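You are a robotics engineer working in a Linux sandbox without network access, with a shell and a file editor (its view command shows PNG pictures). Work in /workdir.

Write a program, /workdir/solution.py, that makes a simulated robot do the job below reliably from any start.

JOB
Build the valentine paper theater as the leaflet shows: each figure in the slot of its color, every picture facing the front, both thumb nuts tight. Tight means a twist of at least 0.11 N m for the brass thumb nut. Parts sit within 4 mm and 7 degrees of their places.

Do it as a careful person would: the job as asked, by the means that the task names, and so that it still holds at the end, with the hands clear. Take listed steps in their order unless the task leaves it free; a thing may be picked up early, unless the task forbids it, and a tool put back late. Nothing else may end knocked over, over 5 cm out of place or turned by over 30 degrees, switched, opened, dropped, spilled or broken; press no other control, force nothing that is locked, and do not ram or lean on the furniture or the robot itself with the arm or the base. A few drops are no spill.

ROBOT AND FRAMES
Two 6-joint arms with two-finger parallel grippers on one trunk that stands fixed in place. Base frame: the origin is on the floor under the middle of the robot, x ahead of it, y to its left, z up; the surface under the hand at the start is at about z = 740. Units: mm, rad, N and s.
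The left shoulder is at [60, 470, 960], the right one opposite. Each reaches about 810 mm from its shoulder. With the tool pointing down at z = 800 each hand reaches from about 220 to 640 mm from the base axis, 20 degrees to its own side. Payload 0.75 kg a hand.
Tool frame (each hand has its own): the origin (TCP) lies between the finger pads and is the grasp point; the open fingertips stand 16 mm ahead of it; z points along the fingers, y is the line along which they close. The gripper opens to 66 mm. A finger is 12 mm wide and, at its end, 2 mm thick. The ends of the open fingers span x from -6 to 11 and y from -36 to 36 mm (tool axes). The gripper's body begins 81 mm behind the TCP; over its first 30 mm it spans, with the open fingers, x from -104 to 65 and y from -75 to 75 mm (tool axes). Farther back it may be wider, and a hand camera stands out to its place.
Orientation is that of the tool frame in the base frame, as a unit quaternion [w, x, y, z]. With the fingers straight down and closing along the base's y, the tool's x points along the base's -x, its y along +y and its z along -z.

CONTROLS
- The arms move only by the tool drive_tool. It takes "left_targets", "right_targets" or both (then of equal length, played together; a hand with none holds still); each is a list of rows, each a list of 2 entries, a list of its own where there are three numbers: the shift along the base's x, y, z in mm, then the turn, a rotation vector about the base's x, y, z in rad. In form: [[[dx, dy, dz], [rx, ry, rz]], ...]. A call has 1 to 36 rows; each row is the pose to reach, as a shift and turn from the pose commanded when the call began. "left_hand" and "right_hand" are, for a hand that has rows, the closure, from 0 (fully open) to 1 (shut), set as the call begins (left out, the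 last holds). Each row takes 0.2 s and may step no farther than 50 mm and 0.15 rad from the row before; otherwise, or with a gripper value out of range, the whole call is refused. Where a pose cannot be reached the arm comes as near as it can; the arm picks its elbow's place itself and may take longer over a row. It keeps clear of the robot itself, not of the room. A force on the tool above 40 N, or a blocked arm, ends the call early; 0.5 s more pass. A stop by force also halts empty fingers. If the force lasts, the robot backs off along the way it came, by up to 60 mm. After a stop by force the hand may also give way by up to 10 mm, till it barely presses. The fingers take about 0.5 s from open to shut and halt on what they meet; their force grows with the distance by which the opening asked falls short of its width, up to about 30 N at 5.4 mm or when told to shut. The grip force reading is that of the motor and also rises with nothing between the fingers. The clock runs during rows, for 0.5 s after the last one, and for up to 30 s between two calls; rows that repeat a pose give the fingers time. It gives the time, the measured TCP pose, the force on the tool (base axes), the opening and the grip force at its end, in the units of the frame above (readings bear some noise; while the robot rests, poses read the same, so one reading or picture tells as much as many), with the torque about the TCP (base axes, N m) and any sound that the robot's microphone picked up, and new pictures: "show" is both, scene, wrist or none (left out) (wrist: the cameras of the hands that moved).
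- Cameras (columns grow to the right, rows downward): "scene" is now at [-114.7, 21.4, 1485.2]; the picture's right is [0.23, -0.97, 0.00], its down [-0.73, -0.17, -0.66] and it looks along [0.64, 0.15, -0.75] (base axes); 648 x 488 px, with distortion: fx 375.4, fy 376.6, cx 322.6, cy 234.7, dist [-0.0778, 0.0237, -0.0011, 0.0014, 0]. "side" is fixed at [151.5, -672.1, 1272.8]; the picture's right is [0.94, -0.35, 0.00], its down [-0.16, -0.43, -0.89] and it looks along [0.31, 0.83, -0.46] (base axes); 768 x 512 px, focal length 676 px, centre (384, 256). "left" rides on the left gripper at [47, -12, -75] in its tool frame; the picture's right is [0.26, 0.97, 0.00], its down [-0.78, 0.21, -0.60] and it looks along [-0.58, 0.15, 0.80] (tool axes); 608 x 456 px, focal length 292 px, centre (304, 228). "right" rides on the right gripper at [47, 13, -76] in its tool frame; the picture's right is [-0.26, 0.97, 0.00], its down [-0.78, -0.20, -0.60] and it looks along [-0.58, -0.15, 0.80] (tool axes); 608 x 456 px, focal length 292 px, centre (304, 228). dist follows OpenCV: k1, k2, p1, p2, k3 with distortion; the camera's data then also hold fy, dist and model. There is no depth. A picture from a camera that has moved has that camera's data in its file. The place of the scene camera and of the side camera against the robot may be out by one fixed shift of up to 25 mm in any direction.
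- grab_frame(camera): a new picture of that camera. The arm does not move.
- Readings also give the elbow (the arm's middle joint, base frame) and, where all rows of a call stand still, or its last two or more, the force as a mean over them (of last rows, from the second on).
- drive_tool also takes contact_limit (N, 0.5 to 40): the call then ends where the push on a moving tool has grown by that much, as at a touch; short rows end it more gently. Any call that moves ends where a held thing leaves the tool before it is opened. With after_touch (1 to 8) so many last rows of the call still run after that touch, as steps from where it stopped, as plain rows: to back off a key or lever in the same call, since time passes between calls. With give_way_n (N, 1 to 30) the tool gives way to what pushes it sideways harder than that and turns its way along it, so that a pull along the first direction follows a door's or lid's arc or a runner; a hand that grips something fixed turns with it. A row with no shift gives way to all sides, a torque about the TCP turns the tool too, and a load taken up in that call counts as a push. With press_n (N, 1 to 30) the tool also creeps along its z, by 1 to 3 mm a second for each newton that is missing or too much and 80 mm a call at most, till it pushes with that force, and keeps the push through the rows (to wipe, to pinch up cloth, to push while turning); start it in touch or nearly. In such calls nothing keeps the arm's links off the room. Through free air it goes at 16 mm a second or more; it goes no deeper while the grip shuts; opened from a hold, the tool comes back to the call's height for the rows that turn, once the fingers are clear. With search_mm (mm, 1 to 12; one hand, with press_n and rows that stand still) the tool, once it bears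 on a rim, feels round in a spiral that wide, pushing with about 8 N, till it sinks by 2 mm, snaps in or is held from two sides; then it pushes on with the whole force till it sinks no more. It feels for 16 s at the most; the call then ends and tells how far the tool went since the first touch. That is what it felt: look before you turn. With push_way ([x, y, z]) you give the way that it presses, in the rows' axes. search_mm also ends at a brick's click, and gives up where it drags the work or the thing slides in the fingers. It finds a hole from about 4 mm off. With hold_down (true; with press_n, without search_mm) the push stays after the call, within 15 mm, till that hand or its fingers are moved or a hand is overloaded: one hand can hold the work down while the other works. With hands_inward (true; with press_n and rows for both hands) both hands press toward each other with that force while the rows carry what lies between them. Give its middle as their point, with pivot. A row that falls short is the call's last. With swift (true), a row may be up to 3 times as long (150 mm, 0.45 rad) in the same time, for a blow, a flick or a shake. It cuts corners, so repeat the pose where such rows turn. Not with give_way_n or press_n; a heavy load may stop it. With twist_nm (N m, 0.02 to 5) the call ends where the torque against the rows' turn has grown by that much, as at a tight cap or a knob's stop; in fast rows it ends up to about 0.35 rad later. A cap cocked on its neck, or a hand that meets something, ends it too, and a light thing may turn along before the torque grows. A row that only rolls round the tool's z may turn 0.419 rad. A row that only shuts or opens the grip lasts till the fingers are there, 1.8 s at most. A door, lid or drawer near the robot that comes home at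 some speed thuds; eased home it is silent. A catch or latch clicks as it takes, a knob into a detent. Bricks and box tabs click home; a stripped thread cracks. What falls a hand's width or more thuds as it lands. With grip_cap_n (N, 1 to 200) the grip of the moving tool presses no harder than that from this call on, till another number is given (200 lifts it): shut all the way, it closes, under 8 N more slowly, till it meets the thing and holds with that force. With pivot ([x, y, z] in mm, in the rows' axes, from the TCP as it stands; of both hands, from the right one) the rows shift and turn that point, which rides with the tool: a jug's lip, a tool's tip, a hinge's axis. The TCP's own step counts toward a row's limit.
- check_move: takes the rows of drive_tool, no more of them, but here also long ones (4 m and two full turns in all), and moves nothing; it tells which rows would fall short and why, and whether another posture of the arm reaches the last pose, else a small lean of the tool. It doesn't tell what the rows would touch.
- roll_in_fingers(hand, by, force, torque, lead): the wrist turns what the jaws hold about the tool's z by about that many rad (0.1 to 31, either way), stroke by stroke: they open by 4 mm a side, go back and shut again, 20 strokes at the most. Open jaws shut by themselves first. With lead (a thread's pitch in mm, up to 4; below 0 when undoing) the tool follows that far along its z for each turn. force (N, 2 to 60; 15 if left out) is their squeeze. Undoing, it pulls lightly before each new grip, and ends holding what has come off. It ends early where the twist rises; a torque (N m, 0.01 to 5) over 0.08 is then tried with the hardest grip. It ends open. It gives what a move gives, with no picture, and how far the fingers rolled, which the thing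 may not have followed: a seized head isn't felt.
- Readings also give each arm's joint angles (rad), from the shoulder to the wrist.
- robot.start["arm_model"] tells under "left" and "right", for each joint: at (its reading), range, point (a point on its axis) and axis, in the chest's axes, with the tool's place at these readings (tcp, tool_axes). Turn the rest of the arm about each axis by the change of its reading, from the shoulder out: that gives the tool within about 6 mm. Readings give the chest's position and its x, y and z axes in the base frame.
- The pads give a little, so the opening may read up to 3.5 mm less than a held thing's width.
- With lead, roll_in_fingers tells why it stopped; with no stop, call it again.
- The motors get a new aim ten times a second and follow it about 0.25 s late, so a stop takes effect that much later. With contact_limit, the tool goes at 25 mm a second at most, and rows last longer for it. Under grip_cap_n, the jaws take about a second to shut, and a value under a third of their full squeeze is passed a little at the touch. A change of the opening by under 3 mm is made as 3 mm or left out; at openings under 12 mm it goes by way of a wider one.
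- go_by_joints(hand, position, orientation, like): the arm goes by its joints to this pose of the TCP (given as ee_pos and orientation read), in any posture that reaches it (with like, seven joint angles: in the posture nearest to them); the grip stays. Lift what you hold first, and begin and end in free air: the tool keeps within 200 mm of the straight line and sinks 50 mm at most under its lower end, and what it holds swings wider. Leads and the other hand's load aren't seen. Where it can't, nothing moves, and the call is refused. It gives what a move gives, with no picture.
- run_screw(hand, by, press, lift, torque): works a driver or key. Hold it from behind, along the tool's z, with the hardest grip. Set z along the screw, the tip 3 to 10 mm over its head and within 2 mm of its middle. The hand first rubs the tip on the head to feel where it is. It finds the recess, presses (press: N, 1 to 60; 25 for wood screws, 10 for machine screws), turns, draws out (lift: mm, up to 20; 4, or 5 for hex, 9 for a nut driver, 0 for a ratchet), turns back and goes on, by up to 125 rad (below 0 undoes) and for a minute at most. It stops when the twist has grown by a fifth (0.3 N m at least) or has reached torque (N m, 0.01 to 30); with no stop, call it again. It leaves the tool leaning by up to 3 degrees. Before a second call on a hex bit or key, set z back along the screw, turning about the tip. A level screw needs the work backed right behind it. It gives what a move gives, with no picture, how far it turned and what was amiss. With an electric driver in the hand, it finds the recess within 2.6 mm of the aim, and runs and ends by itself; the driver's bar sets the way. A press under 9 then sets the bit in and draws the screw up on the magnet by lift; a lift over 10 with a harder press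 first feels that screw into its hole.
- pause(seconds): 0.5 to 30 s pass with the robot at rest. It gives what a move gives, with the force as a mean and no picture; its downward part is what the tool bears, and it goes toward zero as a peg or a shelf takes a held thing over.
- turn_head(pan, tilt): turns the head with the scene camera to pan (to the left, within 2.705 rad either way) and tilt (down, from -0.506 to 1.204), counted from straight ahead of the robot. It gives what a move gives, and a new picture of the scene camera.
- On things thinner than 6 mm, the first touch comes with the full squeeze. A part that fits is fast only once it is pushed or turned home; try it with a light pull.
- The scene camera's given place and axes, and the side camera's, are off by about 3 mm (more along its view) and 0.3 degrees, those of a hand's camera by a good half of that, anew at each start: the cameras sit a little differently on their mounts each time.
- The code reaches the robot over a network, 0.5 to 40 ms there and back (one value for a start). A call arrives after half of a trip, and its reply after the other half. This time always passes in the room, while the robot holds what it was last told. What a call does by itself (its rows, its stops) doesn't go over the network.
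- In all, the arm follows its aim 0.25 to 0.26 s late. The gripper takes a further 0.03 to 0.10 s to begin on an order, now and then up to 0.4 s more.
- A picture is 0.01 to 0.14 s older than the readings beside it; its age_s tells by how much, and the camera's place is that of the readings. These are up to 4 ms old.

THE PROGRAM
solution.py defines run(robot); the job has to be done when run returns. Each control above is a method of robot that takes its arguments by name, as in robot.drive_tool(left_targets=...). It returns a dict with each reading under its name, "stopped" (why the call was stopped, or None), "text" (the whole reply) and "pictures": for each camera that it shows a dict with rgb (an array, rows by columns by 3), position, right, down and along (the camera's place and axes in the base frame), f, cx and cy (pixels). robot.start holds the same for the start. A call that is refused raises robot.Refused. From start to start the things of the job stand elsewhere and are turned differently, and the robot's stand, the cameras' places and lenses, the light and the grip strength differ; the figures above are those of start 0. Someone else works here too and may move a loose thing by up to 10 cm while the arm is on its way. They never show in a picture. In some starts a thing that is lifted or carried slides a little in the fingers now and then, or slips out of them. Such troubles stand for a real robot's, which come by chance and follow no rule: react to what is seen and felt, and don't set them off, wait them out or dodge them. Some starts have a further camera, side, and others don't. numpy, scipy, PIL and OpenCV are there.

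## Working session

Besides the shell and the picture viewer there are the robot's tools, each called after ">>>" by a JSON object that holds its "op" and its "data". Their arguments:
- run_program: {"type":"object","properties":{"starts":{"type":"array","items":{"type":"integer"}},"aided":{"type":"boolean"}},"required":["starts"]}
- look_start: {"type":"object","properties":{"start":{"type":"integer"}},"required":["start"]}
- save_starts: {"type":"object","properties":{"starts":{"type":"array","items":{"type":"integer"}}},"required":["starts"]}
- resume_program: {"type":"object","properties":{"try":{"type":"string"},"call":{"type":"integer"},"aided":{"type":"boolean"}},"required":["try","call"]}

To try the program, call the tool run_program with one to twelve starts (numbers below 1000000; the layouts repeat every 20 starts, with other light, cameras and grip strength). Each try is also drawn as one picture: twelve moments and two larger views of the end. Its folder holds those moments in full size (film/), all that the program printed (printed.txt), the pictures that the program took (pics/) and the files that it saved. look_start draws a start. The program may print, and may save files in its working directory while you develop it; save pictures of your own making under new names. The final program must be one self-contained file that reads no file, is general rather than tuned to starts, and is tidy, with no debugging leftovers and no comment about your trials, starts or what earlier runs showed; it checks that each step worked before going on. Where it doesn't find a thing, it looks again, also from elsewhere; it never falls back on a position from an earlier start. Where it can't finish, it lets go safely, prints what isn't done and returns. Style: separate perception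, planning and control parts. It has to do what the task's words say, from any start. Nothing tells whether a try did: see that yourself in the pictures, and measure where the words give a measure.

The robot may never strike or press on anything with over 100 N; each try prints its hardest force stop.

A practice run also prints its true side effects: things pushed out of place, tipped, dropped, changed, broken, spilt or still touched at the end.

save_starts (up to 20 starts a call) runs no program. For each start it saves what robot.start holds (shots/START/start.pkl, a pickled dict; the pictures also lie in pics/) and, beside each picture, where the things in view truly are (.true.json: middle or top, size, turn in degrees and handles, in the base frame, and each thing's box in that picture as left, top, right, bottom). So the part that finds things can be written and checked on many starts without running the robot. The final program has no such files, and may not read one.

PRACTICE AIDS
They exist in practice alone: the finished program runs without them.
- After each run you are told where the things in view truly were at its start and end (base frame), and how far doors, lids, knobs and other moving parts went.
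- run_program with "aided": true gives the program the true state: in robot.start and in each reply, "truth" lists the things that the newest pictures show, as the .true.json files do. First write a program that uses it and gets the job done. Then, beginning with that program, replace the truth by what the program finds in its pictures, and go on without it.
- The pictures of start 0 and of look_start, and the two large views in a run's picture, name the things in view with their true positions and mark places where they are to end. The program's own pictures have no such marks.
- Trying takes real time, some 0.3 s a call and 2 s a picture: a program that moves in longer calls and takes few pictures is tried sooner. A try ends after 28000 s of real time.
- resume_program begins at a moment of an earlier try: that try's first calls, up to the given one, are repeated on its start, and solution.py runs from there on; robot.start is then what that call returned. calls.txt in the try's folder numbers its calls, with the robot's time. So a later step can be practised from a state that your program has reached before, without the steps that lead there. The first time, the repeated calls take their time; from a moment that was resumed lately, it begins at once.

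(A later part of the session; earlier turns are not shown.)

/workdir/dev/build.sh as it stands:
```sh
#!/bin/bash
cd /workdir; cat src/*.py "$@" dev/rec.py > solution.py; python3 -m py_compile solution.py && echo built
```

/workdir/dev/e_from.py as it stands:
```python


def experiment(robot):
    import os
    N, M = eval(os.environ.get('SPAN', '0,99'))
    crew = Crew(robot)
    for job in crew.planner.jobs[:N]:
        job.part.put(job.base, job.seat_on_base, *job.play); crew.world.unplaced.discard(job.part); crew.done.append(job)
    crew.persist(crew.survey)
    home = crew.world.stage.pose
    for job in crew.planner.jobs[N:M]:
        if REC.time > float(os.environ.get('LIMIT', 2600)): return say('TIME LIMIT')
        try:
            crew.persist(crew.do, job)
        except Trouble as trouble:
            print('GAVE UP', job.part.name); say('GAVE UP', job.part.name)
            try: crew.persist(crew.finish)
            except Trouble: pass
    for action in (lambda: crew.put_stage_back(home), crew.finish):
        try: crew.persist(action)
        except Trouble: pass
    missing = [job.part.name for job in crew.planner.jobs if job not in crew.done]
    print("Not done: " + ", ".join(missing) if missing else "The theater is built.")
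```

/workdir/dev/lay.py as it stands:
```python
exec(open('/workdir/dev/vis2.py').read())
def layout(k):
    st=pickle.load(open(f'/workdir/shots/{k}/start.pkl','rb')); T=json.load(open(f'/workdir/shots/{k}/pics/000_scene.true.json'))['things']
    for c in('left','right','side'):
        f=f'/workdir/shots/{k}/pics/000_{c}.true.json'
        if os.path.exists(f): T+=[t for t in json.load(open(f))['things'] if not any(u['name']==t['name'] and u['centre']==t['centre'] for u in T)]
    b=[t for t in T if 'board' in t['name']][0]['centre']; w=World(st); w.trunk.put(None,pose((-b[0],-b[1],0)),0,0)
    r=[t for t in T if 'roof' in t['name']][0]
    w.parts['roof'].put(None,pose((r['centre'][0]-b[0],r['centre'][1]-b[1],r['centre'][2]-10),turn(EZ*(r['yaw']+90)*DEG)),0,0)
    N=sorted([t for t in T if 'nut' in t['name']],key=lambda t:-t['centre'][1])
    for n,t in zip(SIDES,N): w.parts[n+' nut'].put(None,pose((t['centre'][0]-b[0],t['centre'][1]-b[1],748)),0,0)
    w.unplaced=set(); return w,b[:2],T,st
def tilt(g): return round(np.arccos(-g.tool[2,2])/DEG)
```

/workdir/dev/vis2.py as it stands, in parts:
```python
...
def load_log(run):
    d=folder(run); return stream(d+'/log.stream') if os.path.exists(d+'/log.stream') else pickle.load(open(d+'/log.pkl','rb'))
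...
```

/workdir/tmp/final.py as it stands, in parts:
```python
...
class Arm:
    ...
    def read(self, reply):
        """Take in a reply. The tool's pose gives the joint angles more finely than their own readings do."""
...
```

```bash
cd /workdir; export OMP_NUM_THREADS=1 OPENBLAS_NUM_THREADS=1; dev/build.sh dev/e_from.py; cp solution.py tmp/sol_fake.py; cat dev/fake.py | head -40; (timeout 1500 python3 dev/fake.py 17 > tmp/fake17.txt 2>&1 &)
```

```text
built
"""python dev/fake.py LAYOUT [events]: run solution.py on a crude stand-in robot. events: dict as text."""
import sys,os,runpy,copy
exec(open('/workdir/dev/lay.py').read())
K=int(sys.argv[1]); EV=eval(sys.argv[2]) if len(sys.argv)>2 else {}
rng=np.random.default_rng(EV.get('seed',K))
class Fake:
    class Refused(Exception): pass
    def __init__(s):
        s.w,b,T,st=layout(K%20); w=s.w; s.t=0; s.jobs={j.part:j for j in leaflet(w)}; s.lag=Lag(); s.A={}; s.warned=set(); s.calls=0
        for n,a in w.arms.items():
            a.state[3:9]=rng.normal(size=6)*np.array([15,12,12,45,30,45])*1e-3; a.state[:3]=rng.normal(size=3)*2
            s.A[n]=dict(cmd=a.reading.copy(),q=a.joints.copy(),cq=a.joints.copy(),way=np.zeros(6),open=66.,held=None,twist=0.,wind=0.)
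        for p in w.parts.values(): p.shape.shiny=False
        s.cams={n:given_pose(p) for n,p in st['pictures'].items()}; s.lens={n:{k:p[k] for k in('f','cx','cy')} for n,p in st['pictures'].items()}
        s.size={n:p['rgb'].shape for n,p in st['pictures'].items()}; s.mount={n:a.camera.state.copy() for n,a in w.arms.items()}
        for a in w.arms.values(): a.camera.state=a.camera.state@step(rng.normal(size=6)*six_spreads(1,0.15))
        s.headtrue=w.trunk.pose@shifted(s.cams['scene'],rng.normal(size=3)*10); s.engaged={}; s.thread={}; s.tight={}; s.lifts={}
        for j in list(s.jobs.values())[:eval(os.environ.get('SPAN','0,99'))[0]]: j.part.put(j.base,j.seat_on_base,0,0)
        s.start=s.reply(); s.start['pictures']={n:s.picture(n) for n in('scene','left','right')}
    def picture(s,n):
        w=s.w; drawn=w.drawn(); given=s.cams['scene'] if n=='scene' else chain(w.arms[n].side,s.A[n]['q'])[0]@s.mount[n]
        if n!='scene':
            for f,side in zip(w.fingers,(1,-1)): f.put(w.arms[n],pose((0,side*s.A[n]['open']/2,0)),0,0)
            drawn=drawn+w.fingers
        v=View(dict(rgb=np.zeros(s.size[n],np.uint8),**s.lens[n]),Cam(s.headtrue if n=='scene' else w.arms[n].camera.pose))
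        v.f*=2; v.centre=v.centre*2+0.5; v.width*=2; v.height*=2
        d=Drawing(v,drawn); im=cv2.resize(d.colours.astype(np.float32)[d.face],None,fx=.5,fy=.5,interpolation=cv2.INTER_AREA)
        im=np.clip(cv2.GaussianBlur(im,(0,0),0.6)+rng.normal(size=im.shape)*2,0,255).astype(np.uint8)
        return dict(rgb=im,position=given[:3,3],right=given[:3,0],down=given[:3,1],along=given[:3,2],**s.lens[n])
    def reply(s,text=''):
        r=dict(stopped=None,text=text,time=s.t,pictures={}); s.calls+=1
        for n,A in s.A.items():
            p=chain(SIDES[n],A['q'])[0]; x,y,z,ww=Rotation.from_matrix(p[:3,:3]).as_quat()
            r.update({n+'_ee_pos':p[:3,3].round(1),n+'_orientation':[ww,x,y,z],n+'_joint angles':np.insert(A['q'],2,0).round(3),n+'_gripper_width':A['open'],n+'_force':[0,0,0],n+'_ft_torque':np.array([0,0,A['twist']+rng.normal()*0.025])})
        return r
    def grab_frame(s,camera): return dict(pictures={camera:s.picture(camera)})
    def turn_head(s,pan,tilt): return dict(s.reply(),pictures={'scene':s.picture('scene')})
    def go_by_joints(s,hand,position,orientation,like):
        ww,x,y,z=orientation; s.row(hand,pose(position,Rotation.from_quat([x,y,z,ww]).as_matrix())); s.t+=2; return s.reply()
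    def setq(s,n,q):
```

```bash
cd /workdir; for r in 321 324 327; do echo "== $r"; grep -E "RESCUE|TROUBLE|DROP|JOB|MOVE|dragged|closed|approach|put down|STOP" runs/028_start$r/out.txt | cut -c1-170 | head -50; done
```

```text
== 321
19 RESCUE [ -69.88 -155.    767.39] top [ 0.01 -0.    1.  ] back -0.01
19 JOB bush right 1.96 tilt 45.0 sweep 0.0 drop 0 skew 0
22   approach bush [199.     0.87] 0.78
24   approach bush [214.     0.84] 0.75
27   closed 56.6 [-0.   0.6  0.3  0.1  0.2 -0. ] [-4.3 -5.1  4.2]
28 DROP from 21.79
32 TROUBLE dropped
50 RESCUE [ -81.59 -150.34  759.3 ] top [-0.79  0.06 -0.61] back 0.79
50 MOVE None
54   dragged [-25.87  10.72   0.  ] [-22.7   13.68  -6.21] [1.6 1.  7.9]
57 RESCUE [ -95.71 -144.71  750.28] top [-1.   -0.01 -0.03] back 1.0
57 MOVE ('right', 'lean', np.float64(-30.000000000000018), array([-117.3 , -286.66,  749.5 ]), array([-0.5 , -0.87,  0.  ]))
60   approach bush [112.     0.69] 0.73
62   approach bush [107.     0.72] 0.74
67   closed 56.4 [-1.2 -0.1 -0.5 -0.1 -0.5 -0.2] [-4.1 -2.1 11. ]
76   put down [-117.  -286.3  751.    47.1  -80.9   46.4]
78 RESCUE [-124.62 -298.09  751.57] top [-0.5  -0.86 -0.09] back 1.0
78 MOVE ('right', 'lean', np.float64(-30.000000000000018), array([-117.3 , -286.66,  749.5 ]), array([-0.5 , -0.87,  0.  ]))
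80   approach bush [121.     0.61] 0.55
82   approach bush [120.     0.59] 0.49
84   closed 0.0 [ 2.2  0.5  0.3 -0.2  0.2 -0.1] [-0.8 -1.8  3.4]
85 TROUBLE the fingers did not get the bush
91 RESCUE [-123.96 -298.02  751.02] top [-0.5  -0.86 -0.07] back 1.0
91 MOVE ('right', 'lean', np.float64(-30.000000000000018), array([-117.3 , -286.66,  749.5 ]), array([-0.5 , -0.87,  0.  ]))
94   approach bush [119.   0.] 0.48
94 TROUBLE the bush is not where it was seen
113 TROUBLE the bush is not to be seen
129 TROUBLE the bush is not to be seen
145 TROUBLE the bush is not to be seen
== 324
19 RESCUE [ -69.91 -155.08  767.39] top [ 0.01 -0.    1.  ] back -0.01
19 JOB bush right 1.26 tilt 50.0 sweep 0.0 drop 0 skew 0
22   approach bush [179.     0.88] 0.75
24   approach bush [185.     0.85] 0.72
29   closed 56.6 [-0.9  0.5 -0.1  0.5 -0.1  0.4] [-1.3 -3.9  3.4]
30 DROP from 92.46
33 TROUBLE dropped
40 RESCUE [ -95.72 -162.41  750.66] top [-1.   -0.01  0.02] back 1.0
40 MOVE None
45   dragged [ 0. 28.  0.] [ 4.9  27.88  0.34] [-3.3 -8.5  7.7]
48 RESCUE [ -95.5  -160.15  750.9 ] top [-1.   -0.01  0.03] back 1.0
48 MOVE None
53   dragged [ 0. 28.  0.] [ 5.26 28.06 -0.02] [-2.7 -8.1  6.9]
56 RESCUE [ -95.7  -157.79  750.41] top [-1.   -0.01  0.02] back 1.0
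56 MOVE None
61   dragged [ 0. 28.  0.] [ 6.21 26.47  0.66] [ -5.  -10.3  10. ]
64 RESCUE [ -96.22 -156.73  750.92] top [-1.    0.02  0.  ] back 1.0
64 MOVE None
68   dragged [ -0. -28.   0.] [  0.31 -27.42   0.65] [ 2.9  5.8 -0.7]
73 RESCUE [ -95.61 -161.28  749.68] top [-1.   -0.01  0.  ] back 1.0
73 MOVE None
78   dragged [ 0. 28.  0.] [ 6.11 28.55  1.04] [-3.2 -8.3  8.7]
81 RESCUE [ -95.63 -159.56  751.05] top [-1.   -0.    0.03] back 1.0
81 MOVE None
86   dragged [ 0. 28.  0.] [ 5.44 27.84  0.07] [-4.  -8.6  8.2]
89 RESCUE [ -95.82 -157.07  750.95] top [-1.   -0.01  0.03] back 1.0
89 MOVE None
93   dragged [ 0. 28.  0.] [ 6.43 27.67 -0.06] [-3.4 -8.7  7.2]
96 RESCUE [ -95.66 -155.64  750.68] top [-1.   -0.01  0.02] back 1.0
96 MOVE None
100   dragged [ 0. 28.  0.] [ 6.03 27.25  0.27] [-3.5 -8.4  8.4]
101 TROUBLE the bush is not to be seen
108 RESCUE [ -95.79 -153.15  750.27] top [-1.   -0.01  0.02] back 1.0
108 MOVE None
112   dragged [ 0. 28.  0.] [ 6.56 28.14  0.9 ] [-3.2 -8.5  8.8]
115 RESCUE [ -95.61 -150.59  751.04] top [-1.    0.    0.02] back 1.0
115 MOVE ('right', 'lean', np.float64(-30.000000000000018), array([-117.3 , -286.66,  749.5 ]), array([-0.5 , -0.87,  0.  ]))
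119   approach bush [96.    0.71] 0.7
121   approach bush [106.     0.68] 0.66
126   closed 56.6 [-1.2 -0.  -0.5 -0.3 -0.5  0.1] [-0.1  1.5  3.7]
134   put down [-117.1 -286.1  753.    45.9  -81.    47.3]
136 RESCUE [-122.94 -295.99  751.16] top [-0.48 -0.87 -0.06] back 1.0
136 MOVE ('right', 'lean', np.float64(-30.000000000000018), array([-117.3 , -286.66,  749.5 ]), array([-0.5 , -0.87,  0.  ]))
138   approach bush [117.     0.62] 0.54
140   approach bush [118.     0.59] 0.47
145   closed 56.6 [ 1.2  0.3 -0.2 -0.3  0.9 -0.2] [ 1.3 -1.3  8.3]
153   put down [-116.5 -285.4  755.8   44.8  -82.3   48.9]
155 RESCUE [-124.92 -297.73  752.18] top [-0.48 -0.87 -0.06] back 1.0
155 MOVE ('right', 'lean', np.float64(-30.000000000000018), array([-117.3 , -286.66,  749.5 ]), array([-0.5 , -0.87,  0.  ]))
157   approach bush [121.     0.58] 0.53
== 327
19 RESCUE [ -69.91 -154.99  767.4 ] top [ 0.01 -0.    1.  ] back -0.01
19 JOB bush right 1.69 tilt 45.0 sweep 0.0 drop 0 skew 0
22   approach bush [203.     0.87] 0.77
24   approach bush [209.     0.85] 0.74
27   closed 56.7 [-0.6  0.3  0.8 -0.1 -0.1  0.2] [-1.6 -1.   0.9]
28 DROP from 104.54
31 TROUBLE dropped
38 RESCUE [ -70.33 -154.2   767.79] top [0.01 0.   1.  ] back -0.01
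38 JOB bush right 1.6 tilt 45.0 sweep 0.0 drop 0 skew 0
42   approach bush [217.     0.86] 0.78
44   approach bush [219.     0.87] 0.76
46   closed 56.7 [-0.1 -0.2  0.3  0.  -0.1  0.1] [-4.1 -3.   4.7]
47 DROP from 78.96
50 TROUBLE dropped
57 RESCUE [ -81.42 -161.5   759.65] top [-0.75  0.09 -0.65] back 0.75
57 MOVE None
62   dragged [-25.87 -10.72   0.  ] [-26.51  -8.56  -9.03] [2.6 3.1 0.8]
71 RESCUE [ -90.14 -163.14  755.38] top [-0.92  0.16 -0.36] back 0.93
71 MOVE ('right', 'lean', np.float64(-30.000000000000018), array([-117.3 , -286.66,  749.5 ]), array([-0.5 , -0.87,  0.  ]))
75   approach bush [131.     0.62] 0.66
77   approach bush [111.     0.76] 0.71
79   closed 56.7 [ 0.2 -0.9  0.3 -0.1 -0.3  0.1] [-2.9 -3.1  4.5]
87   put down [-117.1 -285.9  751.6   46.9  -80.7   46.7]
89 RESCUE [-123.72 -297.35  750.95] top [-0.49 -0.87 -0.06] back 1.0
89 MOVE ('right', 'lean', np.float64(-30.000000000000018), array([-117.3 , -286.66,  749.5 ]), array([-0.5 , -0.87,  0.  ]))
91   approach bush [120.     0.59] 0.53
93   approach bush [120.     0.57] 0.45
98   closed 56.7 [ 1.9  1.2 -0.4 -0.5  1.3 -0.2] [-0.1 -0.1 10.4]
106   put down [-117.8 -286.   751.6   46.3  -81.3   47.5]
108 RESCUE [-125.46 -299.7   751.2 ] top [-0.49 -0.87 -0.07] back 1.0
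108 MOVE ('right', 'lean', np.float64(-30.000000000000018), array([-117.3 , -286.66,  749.5 ]), array([-0.5 , -0.87,  0.  ]))
110   approach bush [119.     0.59] 0.54
112   approach bush [120.     0.56] 0.48
117   closed 56.7 [ 1.3  1.9 -0.3 -0.3  0.7  0. ] [ 0.9 -1.8  6.2]
126   put down [-116.5 -287.1  751.7   46.6  -81.1   47.1]
128 RESCUE [-124.53 -301.48  752.5 ] top [-0.48 -0.87 -0.04] back 1.0
128 MOVE ('right', 'lean', np.float64(-30.000000000000018), array([-117.3 , -286.66,  749.5 ]), array([-0.5 , -0.87,  0.  ]))
130   approach bush [119.     0.61] 0.58
132   approach bush [119.     0.59] 0.47
134   closed 0.0 [ 0.6  0.5  0.2 -0.1 -0.  -0.3] [-3.  -1.9  1.8]
135 TROUBLE the fingers did not get the bush
141 RESCUE [-124.07 -300.67  751.75] top [-0.49 -0.87 -0.04] back 1.0
141 MOVE ('right', 'lean', np.float64(-30.000000000000018), array([-117.3 , -286.66,  749.5 ]), array([-0.5 , -0.87,  0.  ]))
144   approach bush [117.     0.01] 0.43
144 TROUBLE the bush is not where it was seen
163 TROUBLE the bush is not to be seen
179 TROUBLE the bush is not to be seen
```

```bash
cd /workdir; for r in 320 326 334 335; do echo "== $r"; grep -E "RESCUE|TROUBLE|DROP|MOVE|dragged|closed|put down|STOP" runs/028_start$r/out.txt | sed 's/np.float64//; s/array//g; s/0000000[0-9]*//' | cut -c1-150 | head -24; done
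```

```text
== 320
19 RESCUE [ -69.95 -155.05  767.39] top [-0. -0.  1.] back 0.0
29   closed 56.4 [ 2.6 -0.9  0.9 -0.2  0.2  0.2] [-1.6  0.6  3.2]
30 DROP from 66.32
32 TROUBLE dropped
39 RESCUE [ -42.63 -161.4   749.69] top [ 1. -0.  0.] back -1.0
39 MOVE ('right', 'lean', (-1.2722218725854067e-14), ([-132.7 , -106.66,  749.5 ]), ([ 0.5 , -0.87,  0.  ]))
50   closed 56.4 [ 0.9  0.9 -1.4 -0.   0.1 -0.1] [-1.9 -1.7  9.9]
60   put down [-131.2 -106.1  750.4   46.9   80.9  -46.7]
62 RESCUE [-123.6  -119.64  750.43] top [ 0.5  -0.86 -0.09] back -1.0
62 TROUBLE no hand can bring the bush to its place
67 RESCUE [-123.62 -119.39  750.17] top [ 0.5  -0.86 -0.09] back -1.0
67 TROUBLE no hand can bring the bush to its place
69 RESCUE [-123.64 -119.25  750.03] top [ 0.5  -0.86 -0.08] back -1.0
69 TROUBLE no hand can bring the bush to its place
71 RESCUE [-123.67 -119.18  749.96] top [ 0.5  -0.86 -0.08] back -1.0
71 TROUBLE no hand can bring the bush to its place
73 RESCUE [-123.69 -119.13  749.91] top [ 0.5  -0.86 -0.07] back -1.0
73 TROUBLE no hand can bring the bush to its place
== 326
19 RESCUE [ -69.93 -155.    767.4 ] top [ 0.01 -0.    1.  ] back -0.01
26   closed 56.7 [-0.5  0.4  0.8  0.  -0.3  0.2] [-6.1 -2.2  5.5]
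27 DROP from 61.6
30 TROUBLE dropped
51 RESCUE [ -84.69 -153.04  760.73] top [-0.76  0.07 -0.64] back 0.76
51 MOVE ('right', 'lean', (44.99999999999994), ([-128.99, -300.  ,  782.77]), ([ 0.26,  0.  , -0.97]))
59   closed 56.7 [ 0.2  1.1 -1.  -0.  -0.2 -0.1] [ 6.1  5.7 -0.2]
63 STOP right stopped in row 8 (right hand): the held thing left the tool; the commanded pose is now the measured one time: 157.3
64 TROUBLE the right arm stopped: stopped in row 8 (right hand): the held thing left the tool; the commanded pose is now the measured one
72 RESCUE [-124.48 -317.94  750.31] top [-0.4   0.91 -0.06] back -1.0
72 MOVE None
77   dragged [ -0. -28.   0.] [  2.76 -27.56   1.09] [4.3 2.9 0.5]
80 RESCUE [-123.6  -324.97  749.92] top [-0.41  0.91  0.08] back -1.0
80 MOVE None
84   dragged [ -0. -28.   0.] [  1.28 -29.42   1.75] [ 3.8  3.8 -0.3]
87 RESCUE [-123.19 -332.15  750.48] top [-0.42  0.91  0.06] back -1.0
87 MOVE None
92   dragged [ -0. -28.   0.] [  2.07 -29.76   1.1 ] [ 5.5  2.6 -0.9]
95 RESCUE [-121.85 -336.55  749.73] top [-0.42  0.91  0.01] back -1.0
95 MOVE None
98   dragged [ -0. -28.   0.] [  3.16 -31.45   1.77] [ 2.3  1.8 -1.5]
101 RESCUE [-121.52 -341.2   749.56] top [-0.42  0.9   0.08] back -1.0
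101 MOVE None
105   dragged [ -0. -28.   0.] [  3.41 -30.52   1.22] [ 3.2  1.3 -2.3]
== 334
19 RESCUE [ -69.95 -155.02  767.39] top [ 0. -0.  1.] back -0.0
26   closed 56.3 [ 0.3  0.  -0.5 -0.   0.   0. ] [-3.1 -3.5  2.3]
27 DROP from 112.91
30 TROUBLE dropped
37 RESCUE [ -82.55 -162.45  758.49] top [-0.82  0.09 -0.57] back 0.82
37 MOVE None
42   dragged [-19.8 -19.8   0. ] [-23.32 -18.    -8.25] [ 3.4  4.4 -0.6]
51 RESCUE [ -87.81 -166.85  756.91] top [-0.87  0.16 -0.47] back 0.87
51 MOVE ('right', 'lean', (-30.), ([-117.3 , -286.66,  749.5 ]), ([-0.5 , -0.87,  0.  ]))
59   closed 56.3 [ 0.8  0.3 -0.2 -0.2 -0.1 -0.3] [-3.8 -3.9  4.2]
67   put down [-115.4 -286.9  751.5   46.9  -80.8   46.6]
69 RESCUE [-122.   -298.46  750.55] top [-0.51 -0.86 -0.07] back 1.0
69 MOVE ('right', 'lean', (-30.), ([-117.3 , -286.66,  749.5 ]), ([-0.5 , -0.87,  0.  ]))
78   closed 56.3 [ 2.4 -2.   0.5  0.2  1.3 -0.1] [-2.4  0.3  8.1]
88   put down [-117.8 -285.5  751.5   46.2  -81.4   47.8]
90 RESCUE [-125.72 -298.97  751.35] top [-0.48 -0.88 -0.07] back 1.0
90 MOVE ('right', 'lean', (-30.), ([-117.3 , -286.66,  749.5 ]), ([-0.5 , -0.87,  0.  ]))
99   closed 56.3 [ 0.7  1.1 -0.1 -0.7  0.4  0.2] [ 2.3 -0.4  5.7]
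107   put down [-114.8 -286.2  751.7   46.3  -81.2   47.4]
109 RESCUE [-122.09 -299.05  750.42] top [-0.5  -0.86 -0.08] back 1.0
109 MOVE ('right', 'lean', (-30.), ([-117.3 , -286.66,  749.5 ]), ([-0.5 , -0.87,  0.  ]))
118   closed 0.0 [ 3.5 -9.4  1.5  0.7  0.7 -0.8] [-2.9  1.1  8.8]
119 TROUBLE the fingers did not get the bush
124 RESCUE [-122.05 -298.84  750.46] top [-0.5  -0.86 -0.06] back 1.0
== 335
19 RESCUE [ -69.99 -154.97  767.38] top [ 0. -0.  1.] back -0.0
27   closed 56.7 [ 1.  -0.5 -0.2 -0.   0.1  0.4] [ 2.1  3.1 -0.6]
28 DROP from 109.01
31 TROUBLE dropped
38 RESCUE [ -99.74 -150.    748.99] top [-1.    0.04  0.05] back 1.0
38 MOVE ('right', 'lean', (-45.0), ([-123.01, -296.55,  751.21]), ([-0.13, -0.22,  0.97]))
49   closed 43.8 [ 6.2  3.4  1.   0.2  1.2 -0.1] [-2.2  1.1 12. ]
50 TROUBLE the fingers did not get the bush
56 RESCUE [ -99.7  -150.26  749.39] top [-1.    0.04  0.01] back 1.0
56 MOVE ('right', 'lean', (-45.0), ([-121.01, -300.  ,  751.21]), ([-0.26, -0.  ,  0.97]))
66   closed 28.9 [-4.8  1.1 -0.2 -0.8 -1.8  0.6] [ 1.6  0.8 11.3]
67 TROUBLE the fingers did not get the bush
73 RESCUE [ -98.74 -150.92  747.7 ] top [-0.99  0.13 -0.06] back 1.0
73 MOVE ('right', 'lean', (-45.0), ([-121.01, -300.  ,  751.21]), ([-0.26, -0.  ,  0.97]))
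83   closed 28.9 [-6.   2.2 -1.1 -1.  -2.6  1. ] [ 1.6  2.  12.4]
84 TROUBLE the fingers did not get the bush
90 RESCUE [-100.19 -151.01  745.59] top [-0.96  0.16 -0.23] back 0.97
90 MOVE ('right', 'lean', (-15.), ([-109.6, -300. ,  749.5]), ([-1., -0.,  0.]))
99   closed 56.7 [ 6.9 -2.5 -4.2  1.3  2.3 -0.5] [-5.8 -2.3 26.3]
111   put down [-109.4 -299.2  750.2    1.9  -89.9   -1.3]
115 RESCUE [-124.66 -299.47  750.43] top [-1.   -0.03 -0.06] back 1.0
115 MOVE ('right', 'lean', (-45.0), ([-123.01, -296.55,  751.21]), ([-0.13, -0.22,  0.97]))
125   closed 56.7 [ 3.4 -1.6  1.2  0.1  1.3  0.3] [-2.8 -1.9  7.3]
133   put down [-126.7 -300.4  749.7   15.7    8.9 -118.6]
```

```bash
cd /workdir; cat dev/resc.py; cat src/c_kit.py | sed -n 1,75p; grep -n "def lying" -A14 src/*.py | head -40
```

```text
exec(open('/workdir/dev/lay.py').read())
k=int(sys.argv[1]); N=int(sys.argv[2]); w,b,T,st=layout(k); P=Planner(w); rng=np.random.default_rng(k)
job=next(j for j in P.jobs if j.may_lie)
for j in P.jobs[:P.jobs.index(job)]: j.part.put(w.stage,j.seat,0,0)
for n in range(6):
    p=P.better_place(job)
    if not p: break
    w.stage.put(None,p[1][-1],0,0)
print('stage',six(w.stage.pose),P.choose(job,w.stage.pose)[0]); S0=w.stage.pose
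pts=np.array([(0,y,z) for y,z in CUT_OUTS['bush'][2]]+[(0,0,15),(0,10,15),(0,-10,15),(0,20,15),(0,-20,15),(0,0,5),(0,0,25)])
for n in range(N):
    while True:
        pl=lying(job.part,pose((-70+rng.normal()*28,-155+rng.normal()*22,748),turn(EZ*rng.uniform(0,6.3))),rng.random()<0.5)
        if n<4: pl=lying(job.part,pose((-70+(-18,18)[n%2],-155,748),turn(EZ*np.pi*(1-n%2))),(n+n//2)%2==0,EY*33); break
        if room(apply(pl,pts),[P.stands,w.stage],5)>0.5: break
    w.stage.put(None,S0,0,0); job.part.put(None,pl,0,0); out=[]; t=time.time()
    for m in range(8):
        P.forget(); R=Rescue(P,job)
        if R.is_done(): break
        mv=R.next_move()
        if not mv:
            try: d=R.drag()
            except Trouble: out.append('NONE'); break
            job.part.put(None,shifted(job.part.pose,d[2]),0,0); out.append(f'drag{d[2][:2].round()}'); continue
        G=mv[1]; 
        if abs(G[2,2])>0.5:
            out.append(f'topple{np.arccos(G[2,2])/DEG:.0f}/{np.arccos(-(job.part.pose@mv[0].tool)[2,2])/DEG:.0f}>{np.arccos(-(G@mv[0].tool)[2,2])/DEG:.0f}')
            d=unit(G[:3,2]*(1,1,0)); G=lying(job.part,pose((*(lowest_point(job.part,G)[:2]*0+apply(G,EZ*15)[:2]+d[:2]*10*np.sign(G[2,2])),748),turn(EZ*np.arctan2(d[1],d[0]))),G[2,0]>0)
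        else: out.append('shift')
        job.part.put(None,G,0,0)
    c=P.choose(job,w.stage.pose)[0]
    if not np.isfinite(c):
        p=P.better_place(job)
        if p: w.stage.put(None,p[1][-1],0,0); c=P.choose(job,w.stage.pose)[0]; out.append('pull')
    mid=apply(pl,EZ*BUSH_MIDDLE)
    print(mid[:2].round(),round(np.arctan2(pl[1,2],pl[0,2])/DEG),'back' if pl[2,0]>0 else 'face',out,round(c,1),round(time.time()-t),'s',flush=True)
# ============================================================================
# The kit: what its parts look like, where the board holds them and where the
# leaflet puts them. The world frame is the board's: x away from the robot,
# y to its left, z the height over the floor.
# ============================================================================

TABLE_TOP, BOARD_TOP, STAGE_TOP = 740.0, 748.0, 764.0
BOARD_SIZE, STAGE_SIZE, ROOF_SIZE = (320, 720), (116, 172), (52, 172)
STAGE_HOME = (41, 0, STAGE_TOP)
CARD, TAB, TAPER = 3.0, 10.0, 1.4
FLAT_WIDTH, FLAT_HEIGHT = 139.0, 118.0
WALL_MIDDLE, WALL_APART, WALL_HEIGHT, WALL_TAB = 4.0, 71.0, 119.0, 12.0
STUD_APART, STUD_HEIGHT = 73.5, 18.0
ROOF_PLATE, ROOF_HEIGHT = 8.0, 20.0
NUT_WIDTH, NUT_HEIGHT, NUT_COLLAR = 24.7, 12.0, 3.0

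WHITE, DARK, BRASS = (200, 190, 183), (62, 45, 28), (190, 140, 45)
WOOD, WOOD_SIDE, MAT, TABLE = (195, 158, 110), (165, 128, 88), (110, 125, 160), (170, 135, 100)
CARD_BACK, CARD_BORDER = (140, 110, 85), (215, 210, 215)

FOOT = [(-11, 15), (-11, 10), (-8, 10), (-8, 0), (8, 0), (8, 10), (11, 10), (11, 15)]
HEART = [(0, 50), (6, 58.5), (12, 61.5), (18, 61), (24.5, 57), (27, 49), (26, 42), (20, 33), (11.5, 24), (14, 15),
         (15, 14), (15, 10), (12, 10), (12, 0)]
FLOWERS = [(16, 14.1), (9.7, 13.3), (12.1, 18.8), (12.7, 26.3), (8.2, 21.9), (5.8, 28.7), (3.9, 19.3), (1.5, 18.1),
           (-1, 20.3), (-5.4, 17.3), (-9.8, 14.8), (-7.8, 24.1), (-21.2, 19.8), (-21.1, 16.3), (-25.2, 18.3)]

# name: (stand, stand's length, outline, colour of the face, colour of the tab, coloured areas, colour of the back)
CUT_OUTS = {
    "mail box": ((-105, -235), 28, FOOT + mirrored([(2.5, 15), (2.5, 38.5), (9, 38.5), (9, 54), (6, 58)]),
                 CARD_BORDER, (60, 105, 55),
                 [(mirrored([(8.2, 39.3), (8.2, 53.5), (5.5, 57)]), (125, 140, 120)),
                  (mirrored([(1.6, 16), (1.6, 39)]), (160, 110, 95)),
                  (mirrored([(7.5, 12), (6.5, 14.5), (2.5, 16)]), (95, 135, 80))]),
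    "lamb": ((-105, 235), 28,
             FOOT + [(5.5, 15), (5.5, 29), (8.8, 29.5), (8.8, 48), (6, 50), (9.5, 54), (8.5, 57), (9.5, 61), (6, 65),
                     (2, 64), (-3, 67), (-7, 65), (-11, 62), (-9, 57), (-9.5, 54), (-6, 50), (-8.8, 48), (-8.8, 29.5),
                     (-5.5, 29), (-5.5, 15)], CARD_BORDER, (65, 100, 155),
             [(mirrored([(8, 30.5), (7, 41), (8.3, 46), (4.5, 49.3)]), (95, 130, 160)),
              (mirrored([(4.3, 19.5), (4.3, 30)]), (170, 135, 120)),
              (mirrored([(3, 49.8), (8.3, 54), (6, 59)]), (180, 150, 135))]),
    "bear": ((-70, -310), 28,
             FOOT + [(5, 15), (4.5, 28), (9, 29), (9, 38), (12.5, 45), (9, 55), (7, 59), (11, 64), (8, 72), (-1, 73),
                     (-4, 76.5), (-9, 74), (-9, 68), (-11, 64), (-7.5, 59), (-9.5, 55), (-13.5, 45), (-10, 38),
                     (-10, 29), (-6.5, 28), (-6.5, 15)], CARD_BORDER, (115, 55, 85),
             [([(7.5, 30), (7.5, 39), (11.3, 45), (7.5, 55), (-8, 55), (-12, 45), (-8.5, 39), (-8.5, 30)],
               (205, 125, 150)),
              (rectangle((-1, 24), (8, 7)), (190, 95, 110)),
              ([(7, 66), (7, 71), (-2, 72), (-5, 75), (-8.5, 73), (-7.5, 66)], (190, 80, 110))]),
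    "puppy": ((-70, 310), 28,
              FOOT + [(7.5, 16), (7.5, 28), (11.5, 35), (12, 52), (9, 60), (7, 62), (9, 70), (5, 78), (0, 79.5),
                      (-7, 77), (-10.5, 70), (-9.5, 61), (-13.5, 54), (-12, 46), (-13.5, 40), (-11, 32), (-8, 28),
                      (-8.5, 16)],
              CARD_BORDER, (75, 70, 80),
              [([(6.5, 29.5), (10.5, 36), (10.7, 52), (8, 59.5), (-8, 60), (-12.3, 53), (-9, 45), (-8.5, 30)],
                (135, 130, 135)),
               (rectangle((-0.5, 21), (13, 16)), (70, 62, 72)),
               ([(6, 62), (7.5, 70), (4, 77), (-6, 76.5), (-9.3, 69), (-8, 62)], (125, 105, 100))]),
    "heart": ((-70, 155), 36, mirrored(HEART), (175, 150, 95), (115, 108, 100),
              [(mirrored([(0, 48.5), (7, 56), (14, 58.5), (21, 56), (24, 49), (23.5, 44), (18, 36), (0, 16)]),
                (160, 50, 70))]),
    "bush": ((-70, -155), 42,
             [(-27.4, 10), (-15, 10), (-15, 0), (15, 0), (15, 10)] + arc((19, 15.7), 9.7, -36, 103)
             + arc((7, 22), 10.5, 18, 140) + arc((-8, 21), 10.5, 47, 165) + arc((-20, 15), 9, 77, 214),
             (60, 100, 68), (115, 108, 100), [(circle(centre, 5.1, 10), (150, 135, 65)) for centre in FLOWERS],
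             (165, 155, 142)),
}

# name: (place on the stage, colour round the slot)
FIGURE_SLOTS = {"mail box": ((-20, 43), (85, 145, 80)), "lamb": ((28, -2), (90, 130, 190)),
                "bear": ((4, 20), (210, 110, 150)), "puppy": ((4, -20), (110, 98, 98))}
BUSH_SLOT, BUSH_MIDDLE = (-48, -30), 15.4

# name: (stand, groove in the walls, colour, half of the window)
FLATS = {"blue flat": ((130, -272), 36, (120, 160, 205), []),
         "green flat": ((30, 272), 12, (105, 140, 95), [(46, 6), (46, 52), (43, 65), (36, 76), (24, 83.5), (0, 86)]),
src/g_world.py:216:def lying(bush, frame, back, tilt=0 * EY):
src/g_world.py-217-    """The bush lying on a frame's origin: foot toward -x, back or picture up, and then tilted by so many degrees."""
src/g_world.py-218-    place = frame @ pose(rotation=turn(tilt * DEG) @ turn(EY * np.pi / 2) @ turn(EZ * np.pi * back))
src/g_world.py-219-    place = place @ pose(-EZ * BUSH_MIDDLE)
src/g_world.py-220-    return shifted(place, EZ * (frame[2, 3] - lowest_point(bush, place)[2]))
src/g_world.py-221-
src/g_world.py-222-
src/g_world.py-223-def wall_pose(side, x, apart, height):
src/g_world.py-224-    return pose((x, side * apart, height), turn(EZ * (side < 0) * np.pi))
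src/g_world.py-225-
src/g_world.py-226-
--
src/i_jobs.py:65:def lying_grip(arm, lean, back=False, rolled=False):
src/i_jobs.py-66-    """By the edges of the bush where it has fallen, the fingertips on the ground and leaning toward its foot."""
src/i_jobs.py-67-    rotation = from_front(90 - lean) @ turn(EZ * np.pi * rolled)
src/i_jobs.py-68-    tip = np.linspace((-1.5, 0, 16.7), (8.6, 0, 16.7), 11) @ rotation.T
src/i_jobs.py-69-    deepest = tip[:, 0].max()
src/i_jobs.py-70-    tool = pose((CARD - deepest, 0, BUSH_MIDDLE - tip[tip[:, 0] > deepest - 1.5, 2].mean()), rotation)
src/i_jobs.py-71-    return Grip(arm, turned(tool, EZ * np.pi * back, (0, 0, 0)), (lean / 45) ** 2, lying=True)
src/i_jobs.py-72-
src/i_jobs.py-73-
src/i_jobs.py-74-def bush_grips(arm):
src/i_jobs.py-75-    """In front of the red flat there is no room for a hand across the card, so it is taken by its edges."""
src/i_jobs.py-76-    return [Grip(arm, pose((0, 0, 18.5), from_front(tilt)) @ pose((-3, 0, -11)), ((tilt - 50) / 15) ** 2)
src/i_jobs.py-77-            for tilt in (45, 50, 55, 60)] + [lying_grip(arm, lean) for lean in (33, 38)]
src/i_jobs.py-78-
src/i_jobs.py-79-
```

```bash
cd /workdir; for r in 334 335; do echo "== $r"; grep -n -B7 -A3 "STOP" runs/028_start$r/out.txt | sed 's/np.float64//; s/array//g; s/0000000[0-9]*//' | cut -c1-210 | head -36; done; cat tmp/fake17.txt | tail -3
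```

```text
== 334
444-133    candidate bush 0.32 0.32 [ -11.4 -292.5  755.5   69.3  -75.9   82.1]
445-133    candidate bush 0.32 0.32 [ -16.7 -292.8  758.4   82.8  -49.7   63.4]
446-133 RESCUE [ -99.91 -275.25  752.42] top [ 0.23 -0.97 -0.06] back 1.0
447-133 MOVE ('right', 'lean', (44.99999999999994), ([-128.45, -298.01,  782.77]), ([ 0.22, -0.13, -0.97]))
448-137   approach bush [130.     0.62] 0.69
449-139   approach bush [129.     0.69] 0.7
450-142 TEXT ['stops so far: 1, the hardest at 40 N', 'stopped in row 1 (right hand): the force on the tool passed its limit at 40 N (the readings are from after the stop); the commanded pose is now the measure
451:142 STOP right stopped in row 1 (right hand): the force on the tool passed its limit at 40 N (the readings are from after the stop); the commanded pose is now the measured one time: 308.8
452-left_ee_pos: [248.3, 351.6, 1050.6]
453-left_orientation: [0.0, -0.019, 0.999, 0.03]
454-left_force: [0.0, 1.0, -0.1]
== 335
239-135    candidate bush 0.34 0.08 [ -47.6 -158.5  757.7  -12.8  -85.1   17.8]
240-135    candidate bush 0.34 0.27 [ -57.1 -154.6  757.4   17.6  -81.8   -0.1]
241-135 RESCUE [-131.4  -309.74  749.57] top [-0.49 -0.87 -0.  ] back -1.0
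242-135 JOB bush right 2.98 tilt 52.0 sweep 0.0 drop 3 skew 0
243-137   approach bush [230.     0.71] 0.66
244-139   approach bush [233.     0.69] 0.6
245-144 TEXT ['stops so far: 1, the hardest at 40 N', 'stopped in row 1 (right hand): the force on the tool passed its limit at 40 N (the readings are from after the stop); the commanded pose is now the measure
246:144 STOP right stopped in row 1 (right hand): the force on the tool passed its limit at 40 N (the readings are from after the stop); the commanded pose is now the measured one time: 270.9
247-left_ee_pos: [247.4, 344.2, 1046.9]
248-left_orientation: [0.003, -0.007, 1.0, 0.007]
249-left_force: [0.6, -1.2, -0.6]
```

```bash
cd /workdir; cat src/h_plan.py; cat tmp/f.py
```

```text
# ============================================================================
# Planning: reach, room for the hand, and places to look from
# ============================================================================

REACH = 598.0


def skin(sections, spacing):
    """Points over a solid given by rectangular sections (z, least x, most x, least y, most y)."""
    points = []
    for first, second in zip(sections, sections[1:]):
        for z, x0, x1, y0, y1 in np.linspace(first, second, int(abs(first[0] - second[0]) / spacing) + 2):
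            xs, ys = (np.linspace(low, high, int((high - low) / spacing) + 2) for low, high in ((x0, x1), (y0, y1)))
            lid = z in (sections[0][0], sections[-1][0])
            points += [(x, y, z) for x in xs for y in ys if lid or x in (x0, x1) or y in (y0, y1)]
    return np.unique(points, axis=0)


TIP_SKIN = skin([(16.7, -3, 8.6, 0, 2.2), (5, -6, 11, 0, 7.5), (-15, -14, 17, 2, 17), (-24, -17, 19.7, 3, 20)], 4)
FINGER_SKIN = skin([(-24, -17, 19.7, 3, 20), (-45, -24, 26, 5, 27), (-72, -26, 26, 5, 27)], 9)
PALM_SKIN = np.r_[skin([(-72, -28, 26, -76, 76), (-100, -38, 32, -76, 76)], 11),
                  skin([(-90, -110, -70, -24, 24), (-137, -110, -70, -24, 24)], 13),
                  skin([(-100, -43, 22, -24, 24), (-140, -43, 43, -43, 43), (-225, -36, 36, -36, 36)], 18)]
CAMERA_SKIN = skin([(-70, 30, 65, 0, 25), (-98, 30, 65, 0, 25)], 9)

# The robot's own deck ends at this x and z of the base frame; it keeps these balls (x, y, z, radius) off the deck.
DECK = (166, 814)
HAND_BALLS = np.array([(0, 36, 10, 26), (0, -36, 10, 26), (38, 0, -78, 44), (0, 45, -85, 51), (0, -45, -85, 51),
                       (-90, 0, -113, 50), (0, 0, -200, 45)])


def hand_points(arm, tool, opening):
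    """Points over the hand, those of the fingertips first."""
    fingers = [(part + EY * opening / 2) * (1, side, 1) for part in (TIP_SKIN, FINGER_SKIN) for side in (1, -1)]
    return apply(tool, np.concatenate(fingers + [PALM_SKIN, CAMERA_SKIN * (1, -arm.side, 1)]))


def arm_points(arm, tool, opening):
    """Points over the hand and the forearm, in the world."""
    elbow, wrist = apply(arm.base, chain(arm.side, joints_for(arm.side, inverse(arm.base) @ tool))[2][2:4])
    across = unit(np.cross(wrist - elbow, EZ))
    upward = np.cross(across, unit(wrist - elbow))
    around = 36 * np.array([across, -across, upward, -upward])
    return np.r_[hand_points(arm, tool, opening), (np.linspace(wrist, elbow, 12)[:, None] + around).reshape(-1, 3)]


def room(points, bodies, enough):
    """The least distance from the points to the bodies, up to what is enough."""
    least = enough
    for body in bodies:
        local = apply(inverse(body.pose), points)
        boxes = body.shape.boxes
        local = local[((local > boxes[:, 0].min(0) - least) & (local < boxes[:, 1].max(0) + least)).all(1)]
        if len(local):
            beyond = np.maximum(boxes[:, None, 0] - local, local - boxes[:, None, 1])
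            least = min(least, (np.linalg.norm(np.maximum(beyond, 0), axis=2) + np.minimum(beyond.max(2), 0)).min())
    return least


def clearance(arm, tools, opening, bodies, floor=0.0):
    """How near the arm comes to the bodies, leaving out fingertips below the floor.

    Beyond the fingertips the points are so far apart that a card fits between them, so these count as nearer.
    """
    tips, rest = np.split(np.array([arm_points(arm, tool, opening) for tool in tools]), [2 * len(TIP_SKIN)], axis=1)
    return min(room(tips[tips[..., 2] > floor], bodies, 14) + 1, room(rest.reshape(-1, 3), bodies, 19) - 4.5)


def deck_spare(arm, tool):
    beyond = apply(inverse(arm.base) @ tool, HAND_BALLS[:, :3])[:, ::2] - DECK
    return (np.linalg.norm(np.maximum(beyond, 0), axis=1) - HAND_BALLS[:, 3]).min()


def wrist_spare(arm, tool):
    """How many mm the wrist could still go out."""
    return REACH - np.linalg.norm(tool[:3, 3] - tool[:3, 2] * HAND - apply(arm.base, SHOULDER * (1, arm.side, 1)))


def spare_reach(arm, tool):
    """The same, but less near the deck, and below zero where a joint cannot take the pose."""
    spare = min(wrist_spare(arm, tool), 1.5 * deck_spare(arm, tool))
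    if spare > 0:
        joints = joints_for(arm.side, inverse(arm.base) @ tool) - arm.state[arm.OFFSET]
        if (joints < JOINT_LOW + 0.1).any() or (joints > JOINT_HIGH - 0.1).any() or joints[4] < 0.2:
            return -100.0
    return spare


def leaning(bearing, tilt, roll):
    """Fingers down, rolled about the vertical, then tilted so that they point toward this bearing."""
    return turn(tilt * np.array([np.sin(bearing), -np.cos(bearing), 0])) @ turn(EZ * roll) @ DOWN


def looking_at(arm, target, bearing, tilt, how_far):
    """The tool pose, leaning this way, from which its camera has the target straight ahead."""
    tool = pose(rotation=leaning(bearing, tilt, bearing))
    return shifted(tool, target - apply(tool @ arm.camera.state, (0, 0, how_far)))


class Trouble(Exception):
    """A step that did not work."""


class NoWay(Trouble):
    """A move that was not begun, since something is in its way."""


def load_points(part, local):
    """Points over a part that is held at this place in the tool frame."""
    boxes = [skin([(low[2], low[0], high[0], low[1], high[1]), (high[2], low[0], high[0], low[1], high[1])], 12)
             for low, high in part.shape.boxes]
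    return apply(local, np.concatenate(boxes))


def within_reach(arm, tool):
    """The pose, drawn toward the shoulder as far as the arm needs."""
    inward = unit((apply(arm.base, SHOULDER * (1, arm.side, 1)) - apply(tool, (0, 0, -HAND))) * (1, 1, 0))
    for _ in range(3):
        tool = shifted(tool, inward * np.clip(-spare_reach(arm, tool), 0, 40) * (deck_spare(arm, tool) > 0))
    return tool


def route(world, arm, start, goal):
    """Two poses, over the start and over the goal, between which the arm can swing freely."""
    held = world.held_by(arm)
    bodies = [body for body in world.drawn() if body is not held]
    load, opening = (np.zeros((0, 3)), 66) if held is None else (load_points(held, held.state), arm.opening)
    other = world.other(arm)
    in_the_way = cKDTree(arm_points(other, other.pose, other.opening))
    keep_off = min(20.0, in_the_way.query(arm_points(arm, start, opening))[0].min() - 4)

    def free(tool, obstacles, gap):
        points = np.r_[arm_points(arm, tool, opening), apply(tool, load)]
        return room(points, obstacles, 20) > 18 and in_the_way.query(points, distance_upper_bound=25)[0].min() > gap

    for level in np.arange(min(start[2, 3], goal[2, 3]), 1200, 20):
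        ends = [within_reach(arm, shifted(tool, EZ * (level - tool[2, 3]))) if level > tool[2, 3] else tool
                for tool in (start, goal)]
        first, last = (arm.joints_to_reach(tool) for tool in ends)
        count = int(np.abs(last - first).max() / 0.04) + 2
        swing = (arm.pose_at(joints) for joints in np.linspace(first, last, count))
        legs = along([start, ends[0]], 20) + along([ends[1], goal], 20)
        if (all(deck_spare(arm, tool) > 18 and free(tool, bodies, keep_off) for tool in swing)
                and all(free(tool, [], keep_off / 2) for tool in legs)):
            return ends
    raise NoWay("no free way for the %s hand" % arm.name)


def viewpoints(world, arm, target, normal, busy, screen):
    """Poses, clear of the busy points, from which this arm's camera sees the target past the screen, best first."""
    in_the_way, screen = cKDTree(busy), cKDTree(screen)
    tools = [looking_at(arm, target, -arm.side * bearing * DEG, tilt * DEG, how_far)
             for bearing in range(-15, 106, 15) for tilt in (-5, 10, 25, 40, 50)
             for how_far in (160, 190, 220, 260, 310)]

    def merit(tool):
        sight = (tool @ arm.camera.state)[:3, 3] - target
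        return (0.3 + abs(unit(sight) @ normal)) / np.linalg.norm(sight)

    for tool in sorted(tools, key=merit, reverse=True):
        if spare_reach(arm, tool) > 5 and deck_spare(arm, tool) > 20:
            points = arm_points(arm, tool, 66)
            sight = np.linspace((tool @ arm.camera.state)[:3, 3], target, 60)[:-4]
            if (screen.query(sight)[0].min() > 7 and room(sight[:-10], world.drawn(), 5) > 0
                    and room(points, world.drawn(), 25) > 20 and in_the_way.query(points)[0].min() > world.arm_gap):
                yield tool


exec(open('dev/vis2.py').read())
run,name,a,b=sys.argv[1],sys.argv[2],int(sys.argv[3]),int(sys.argv[4])
L=load_log(run)
for k in range(a,b):
    n,kw,r=L[k]
    t=[x for x in r.get('truth',[]) if name in str(x.get('name'))]
    h=[x for x in ('left','right') if x+'_targets' in kw]
    h=h[0] if h else kw.get('hand')
    print(k,n[:5],h or kw.get('camera'),len(kw.get(str(h)+'_targets',[])),np.round(kw[h+'_targets'][-1][0]) if h and h+'_targets' in kw else '', *([r.get(h+'_ee_pos'), r.get(h+'_gripper_width'), r.get(h+'_grip_force'),r.get(h+'_force')] if h else []), [(x['centre'],x['yaw'],x['tilt']) for x in t], (r.get('stopped') or '')[:20], [l for l in r.get('text','').split('\n') if 'sound' in l or 'thud' in l])
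```

```bash
cd /workdir; export OMP_NUM_THREADS=1 OPENBLAS_NUM_THREADS=1; cat > tmp/stop.py <<'E'
exec(open('dev/vis2.py').read())
for run in sys.argv[1:]:
    L=load_log(run)
    ks=[k for k,(n,kw,r) in enumerate(L) if r.get('stopped')]
    for k0 in ks:
        print(run,k0)
        for k in range(k0-6,k0+1):
            n,kw,r=L[k]; t=[x for x in r.get('truth',[]) if 'bush' in str(x.get('name'))]
            print(k,n[:5],len(kw.get('right_targets',[])),np.round(kw['right_targets'][-1][0]) if 'right_targets' in kw else '',kw.get('right_hand'),r.get('right_ee_pos'),r.get('right_gripper_width'),r.get('right_grip_force'),r.get('right_force'),[(x['centre'],x['yaw'],x['tilt']) for x in t])
E
python3 tmp/stop.py 028_start334 028_start335
```

```text
028_start334 142
136 drive 4 [  1.   1. -41.] None [398.8, -219.3, 791.0] 66.1 0.1 [-2.6, -4.0, 2.3] [([413.0, -252.0, 749.0], 13.0, 90)]
137 grab_ 0  None None None None None [([413.0, -252.0, 749.0], 13.0, 90)]
138 drive 5 [  7. -16. -18.] None [402.1, -231.5, 772.1] 66.1 0.0 [-4.8, -4.4, 2.5] [([413.0, -252.0, 749.0], 13.0, 90)]
139 grab_ 0  None None None None None [([413.0, -252.0, 749.0], 13.0, 90)]
140 drive 5 [  1. -16. -17.] None [406.6, -244.5, 758.2] 66.1 0.1 [-0.1, 0.3, 6.2] [([413.0, -252.0, 749.0], 13.0, 90)]
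141 drive 3 [ 3.  3. 10.] None [406.1, -245.6, 758.1] 66.1 0.0 [3.9, 5.9, -0.5] [([413.0, -252.0, 749.0], 13.0, 90)]
142 drive 3 [0. 0. 0.] 1.0 [407.1, -247.4, 761.8] 33.2 0.0 [0.4, 1.9, -0.7] [([425.0, -251.0, 749.0], -41.0, 90)]
028_start335 144
138 drive 5 [ 11.  14. -13.] None [409.5, -340.0, 774.0] 66.0 0.0 [-4.6, -1.1, 2.7] [([428.0, -337.0, 749.0], 151.0, 90)]
139 grab_ 0  None None None None None [([428.0, -337.0, 749.0], 151.0, 90)]
140 drive 5 [  6.  12. -15.] None [417.0, -328.2, 761.3] 65.8 0.1 [-4.5, -2.5, 6.5] [([428.0, -337.0, 749.0], 151.0, 90)]
141 drive 3 [-6.  0. -3.] None [416.9, -327.2, 761.2] 66.0 0.3 [-1.2, -2.6, 9.3] [([428.0, -337.0, 749.0], 151.0, 90)]
142 drive 3 [-1.  0. -1.] None [416.8, -327.0, 761.1] 66.0 0.1 [-2.4, -3.0, 10.7] [([428.0, -337.0, 749.0], 151.0, 90)]
143 drive 3 [-1.  0. -1.] None [416.8, -326.8, 761.1] 66.0 0.3 [-2.0, -2.9, 13.6] [([428.0, -337.0, 749.0], 151.0, 90)]
144 drive 3 [0. 0. 0.] 1.0 [408.5, -319.3, 762.0] 26.1 0.1 [1.0, -0.5, 1.3] [([429.0, -296.0, 749.0], 77.0, 90)]
```

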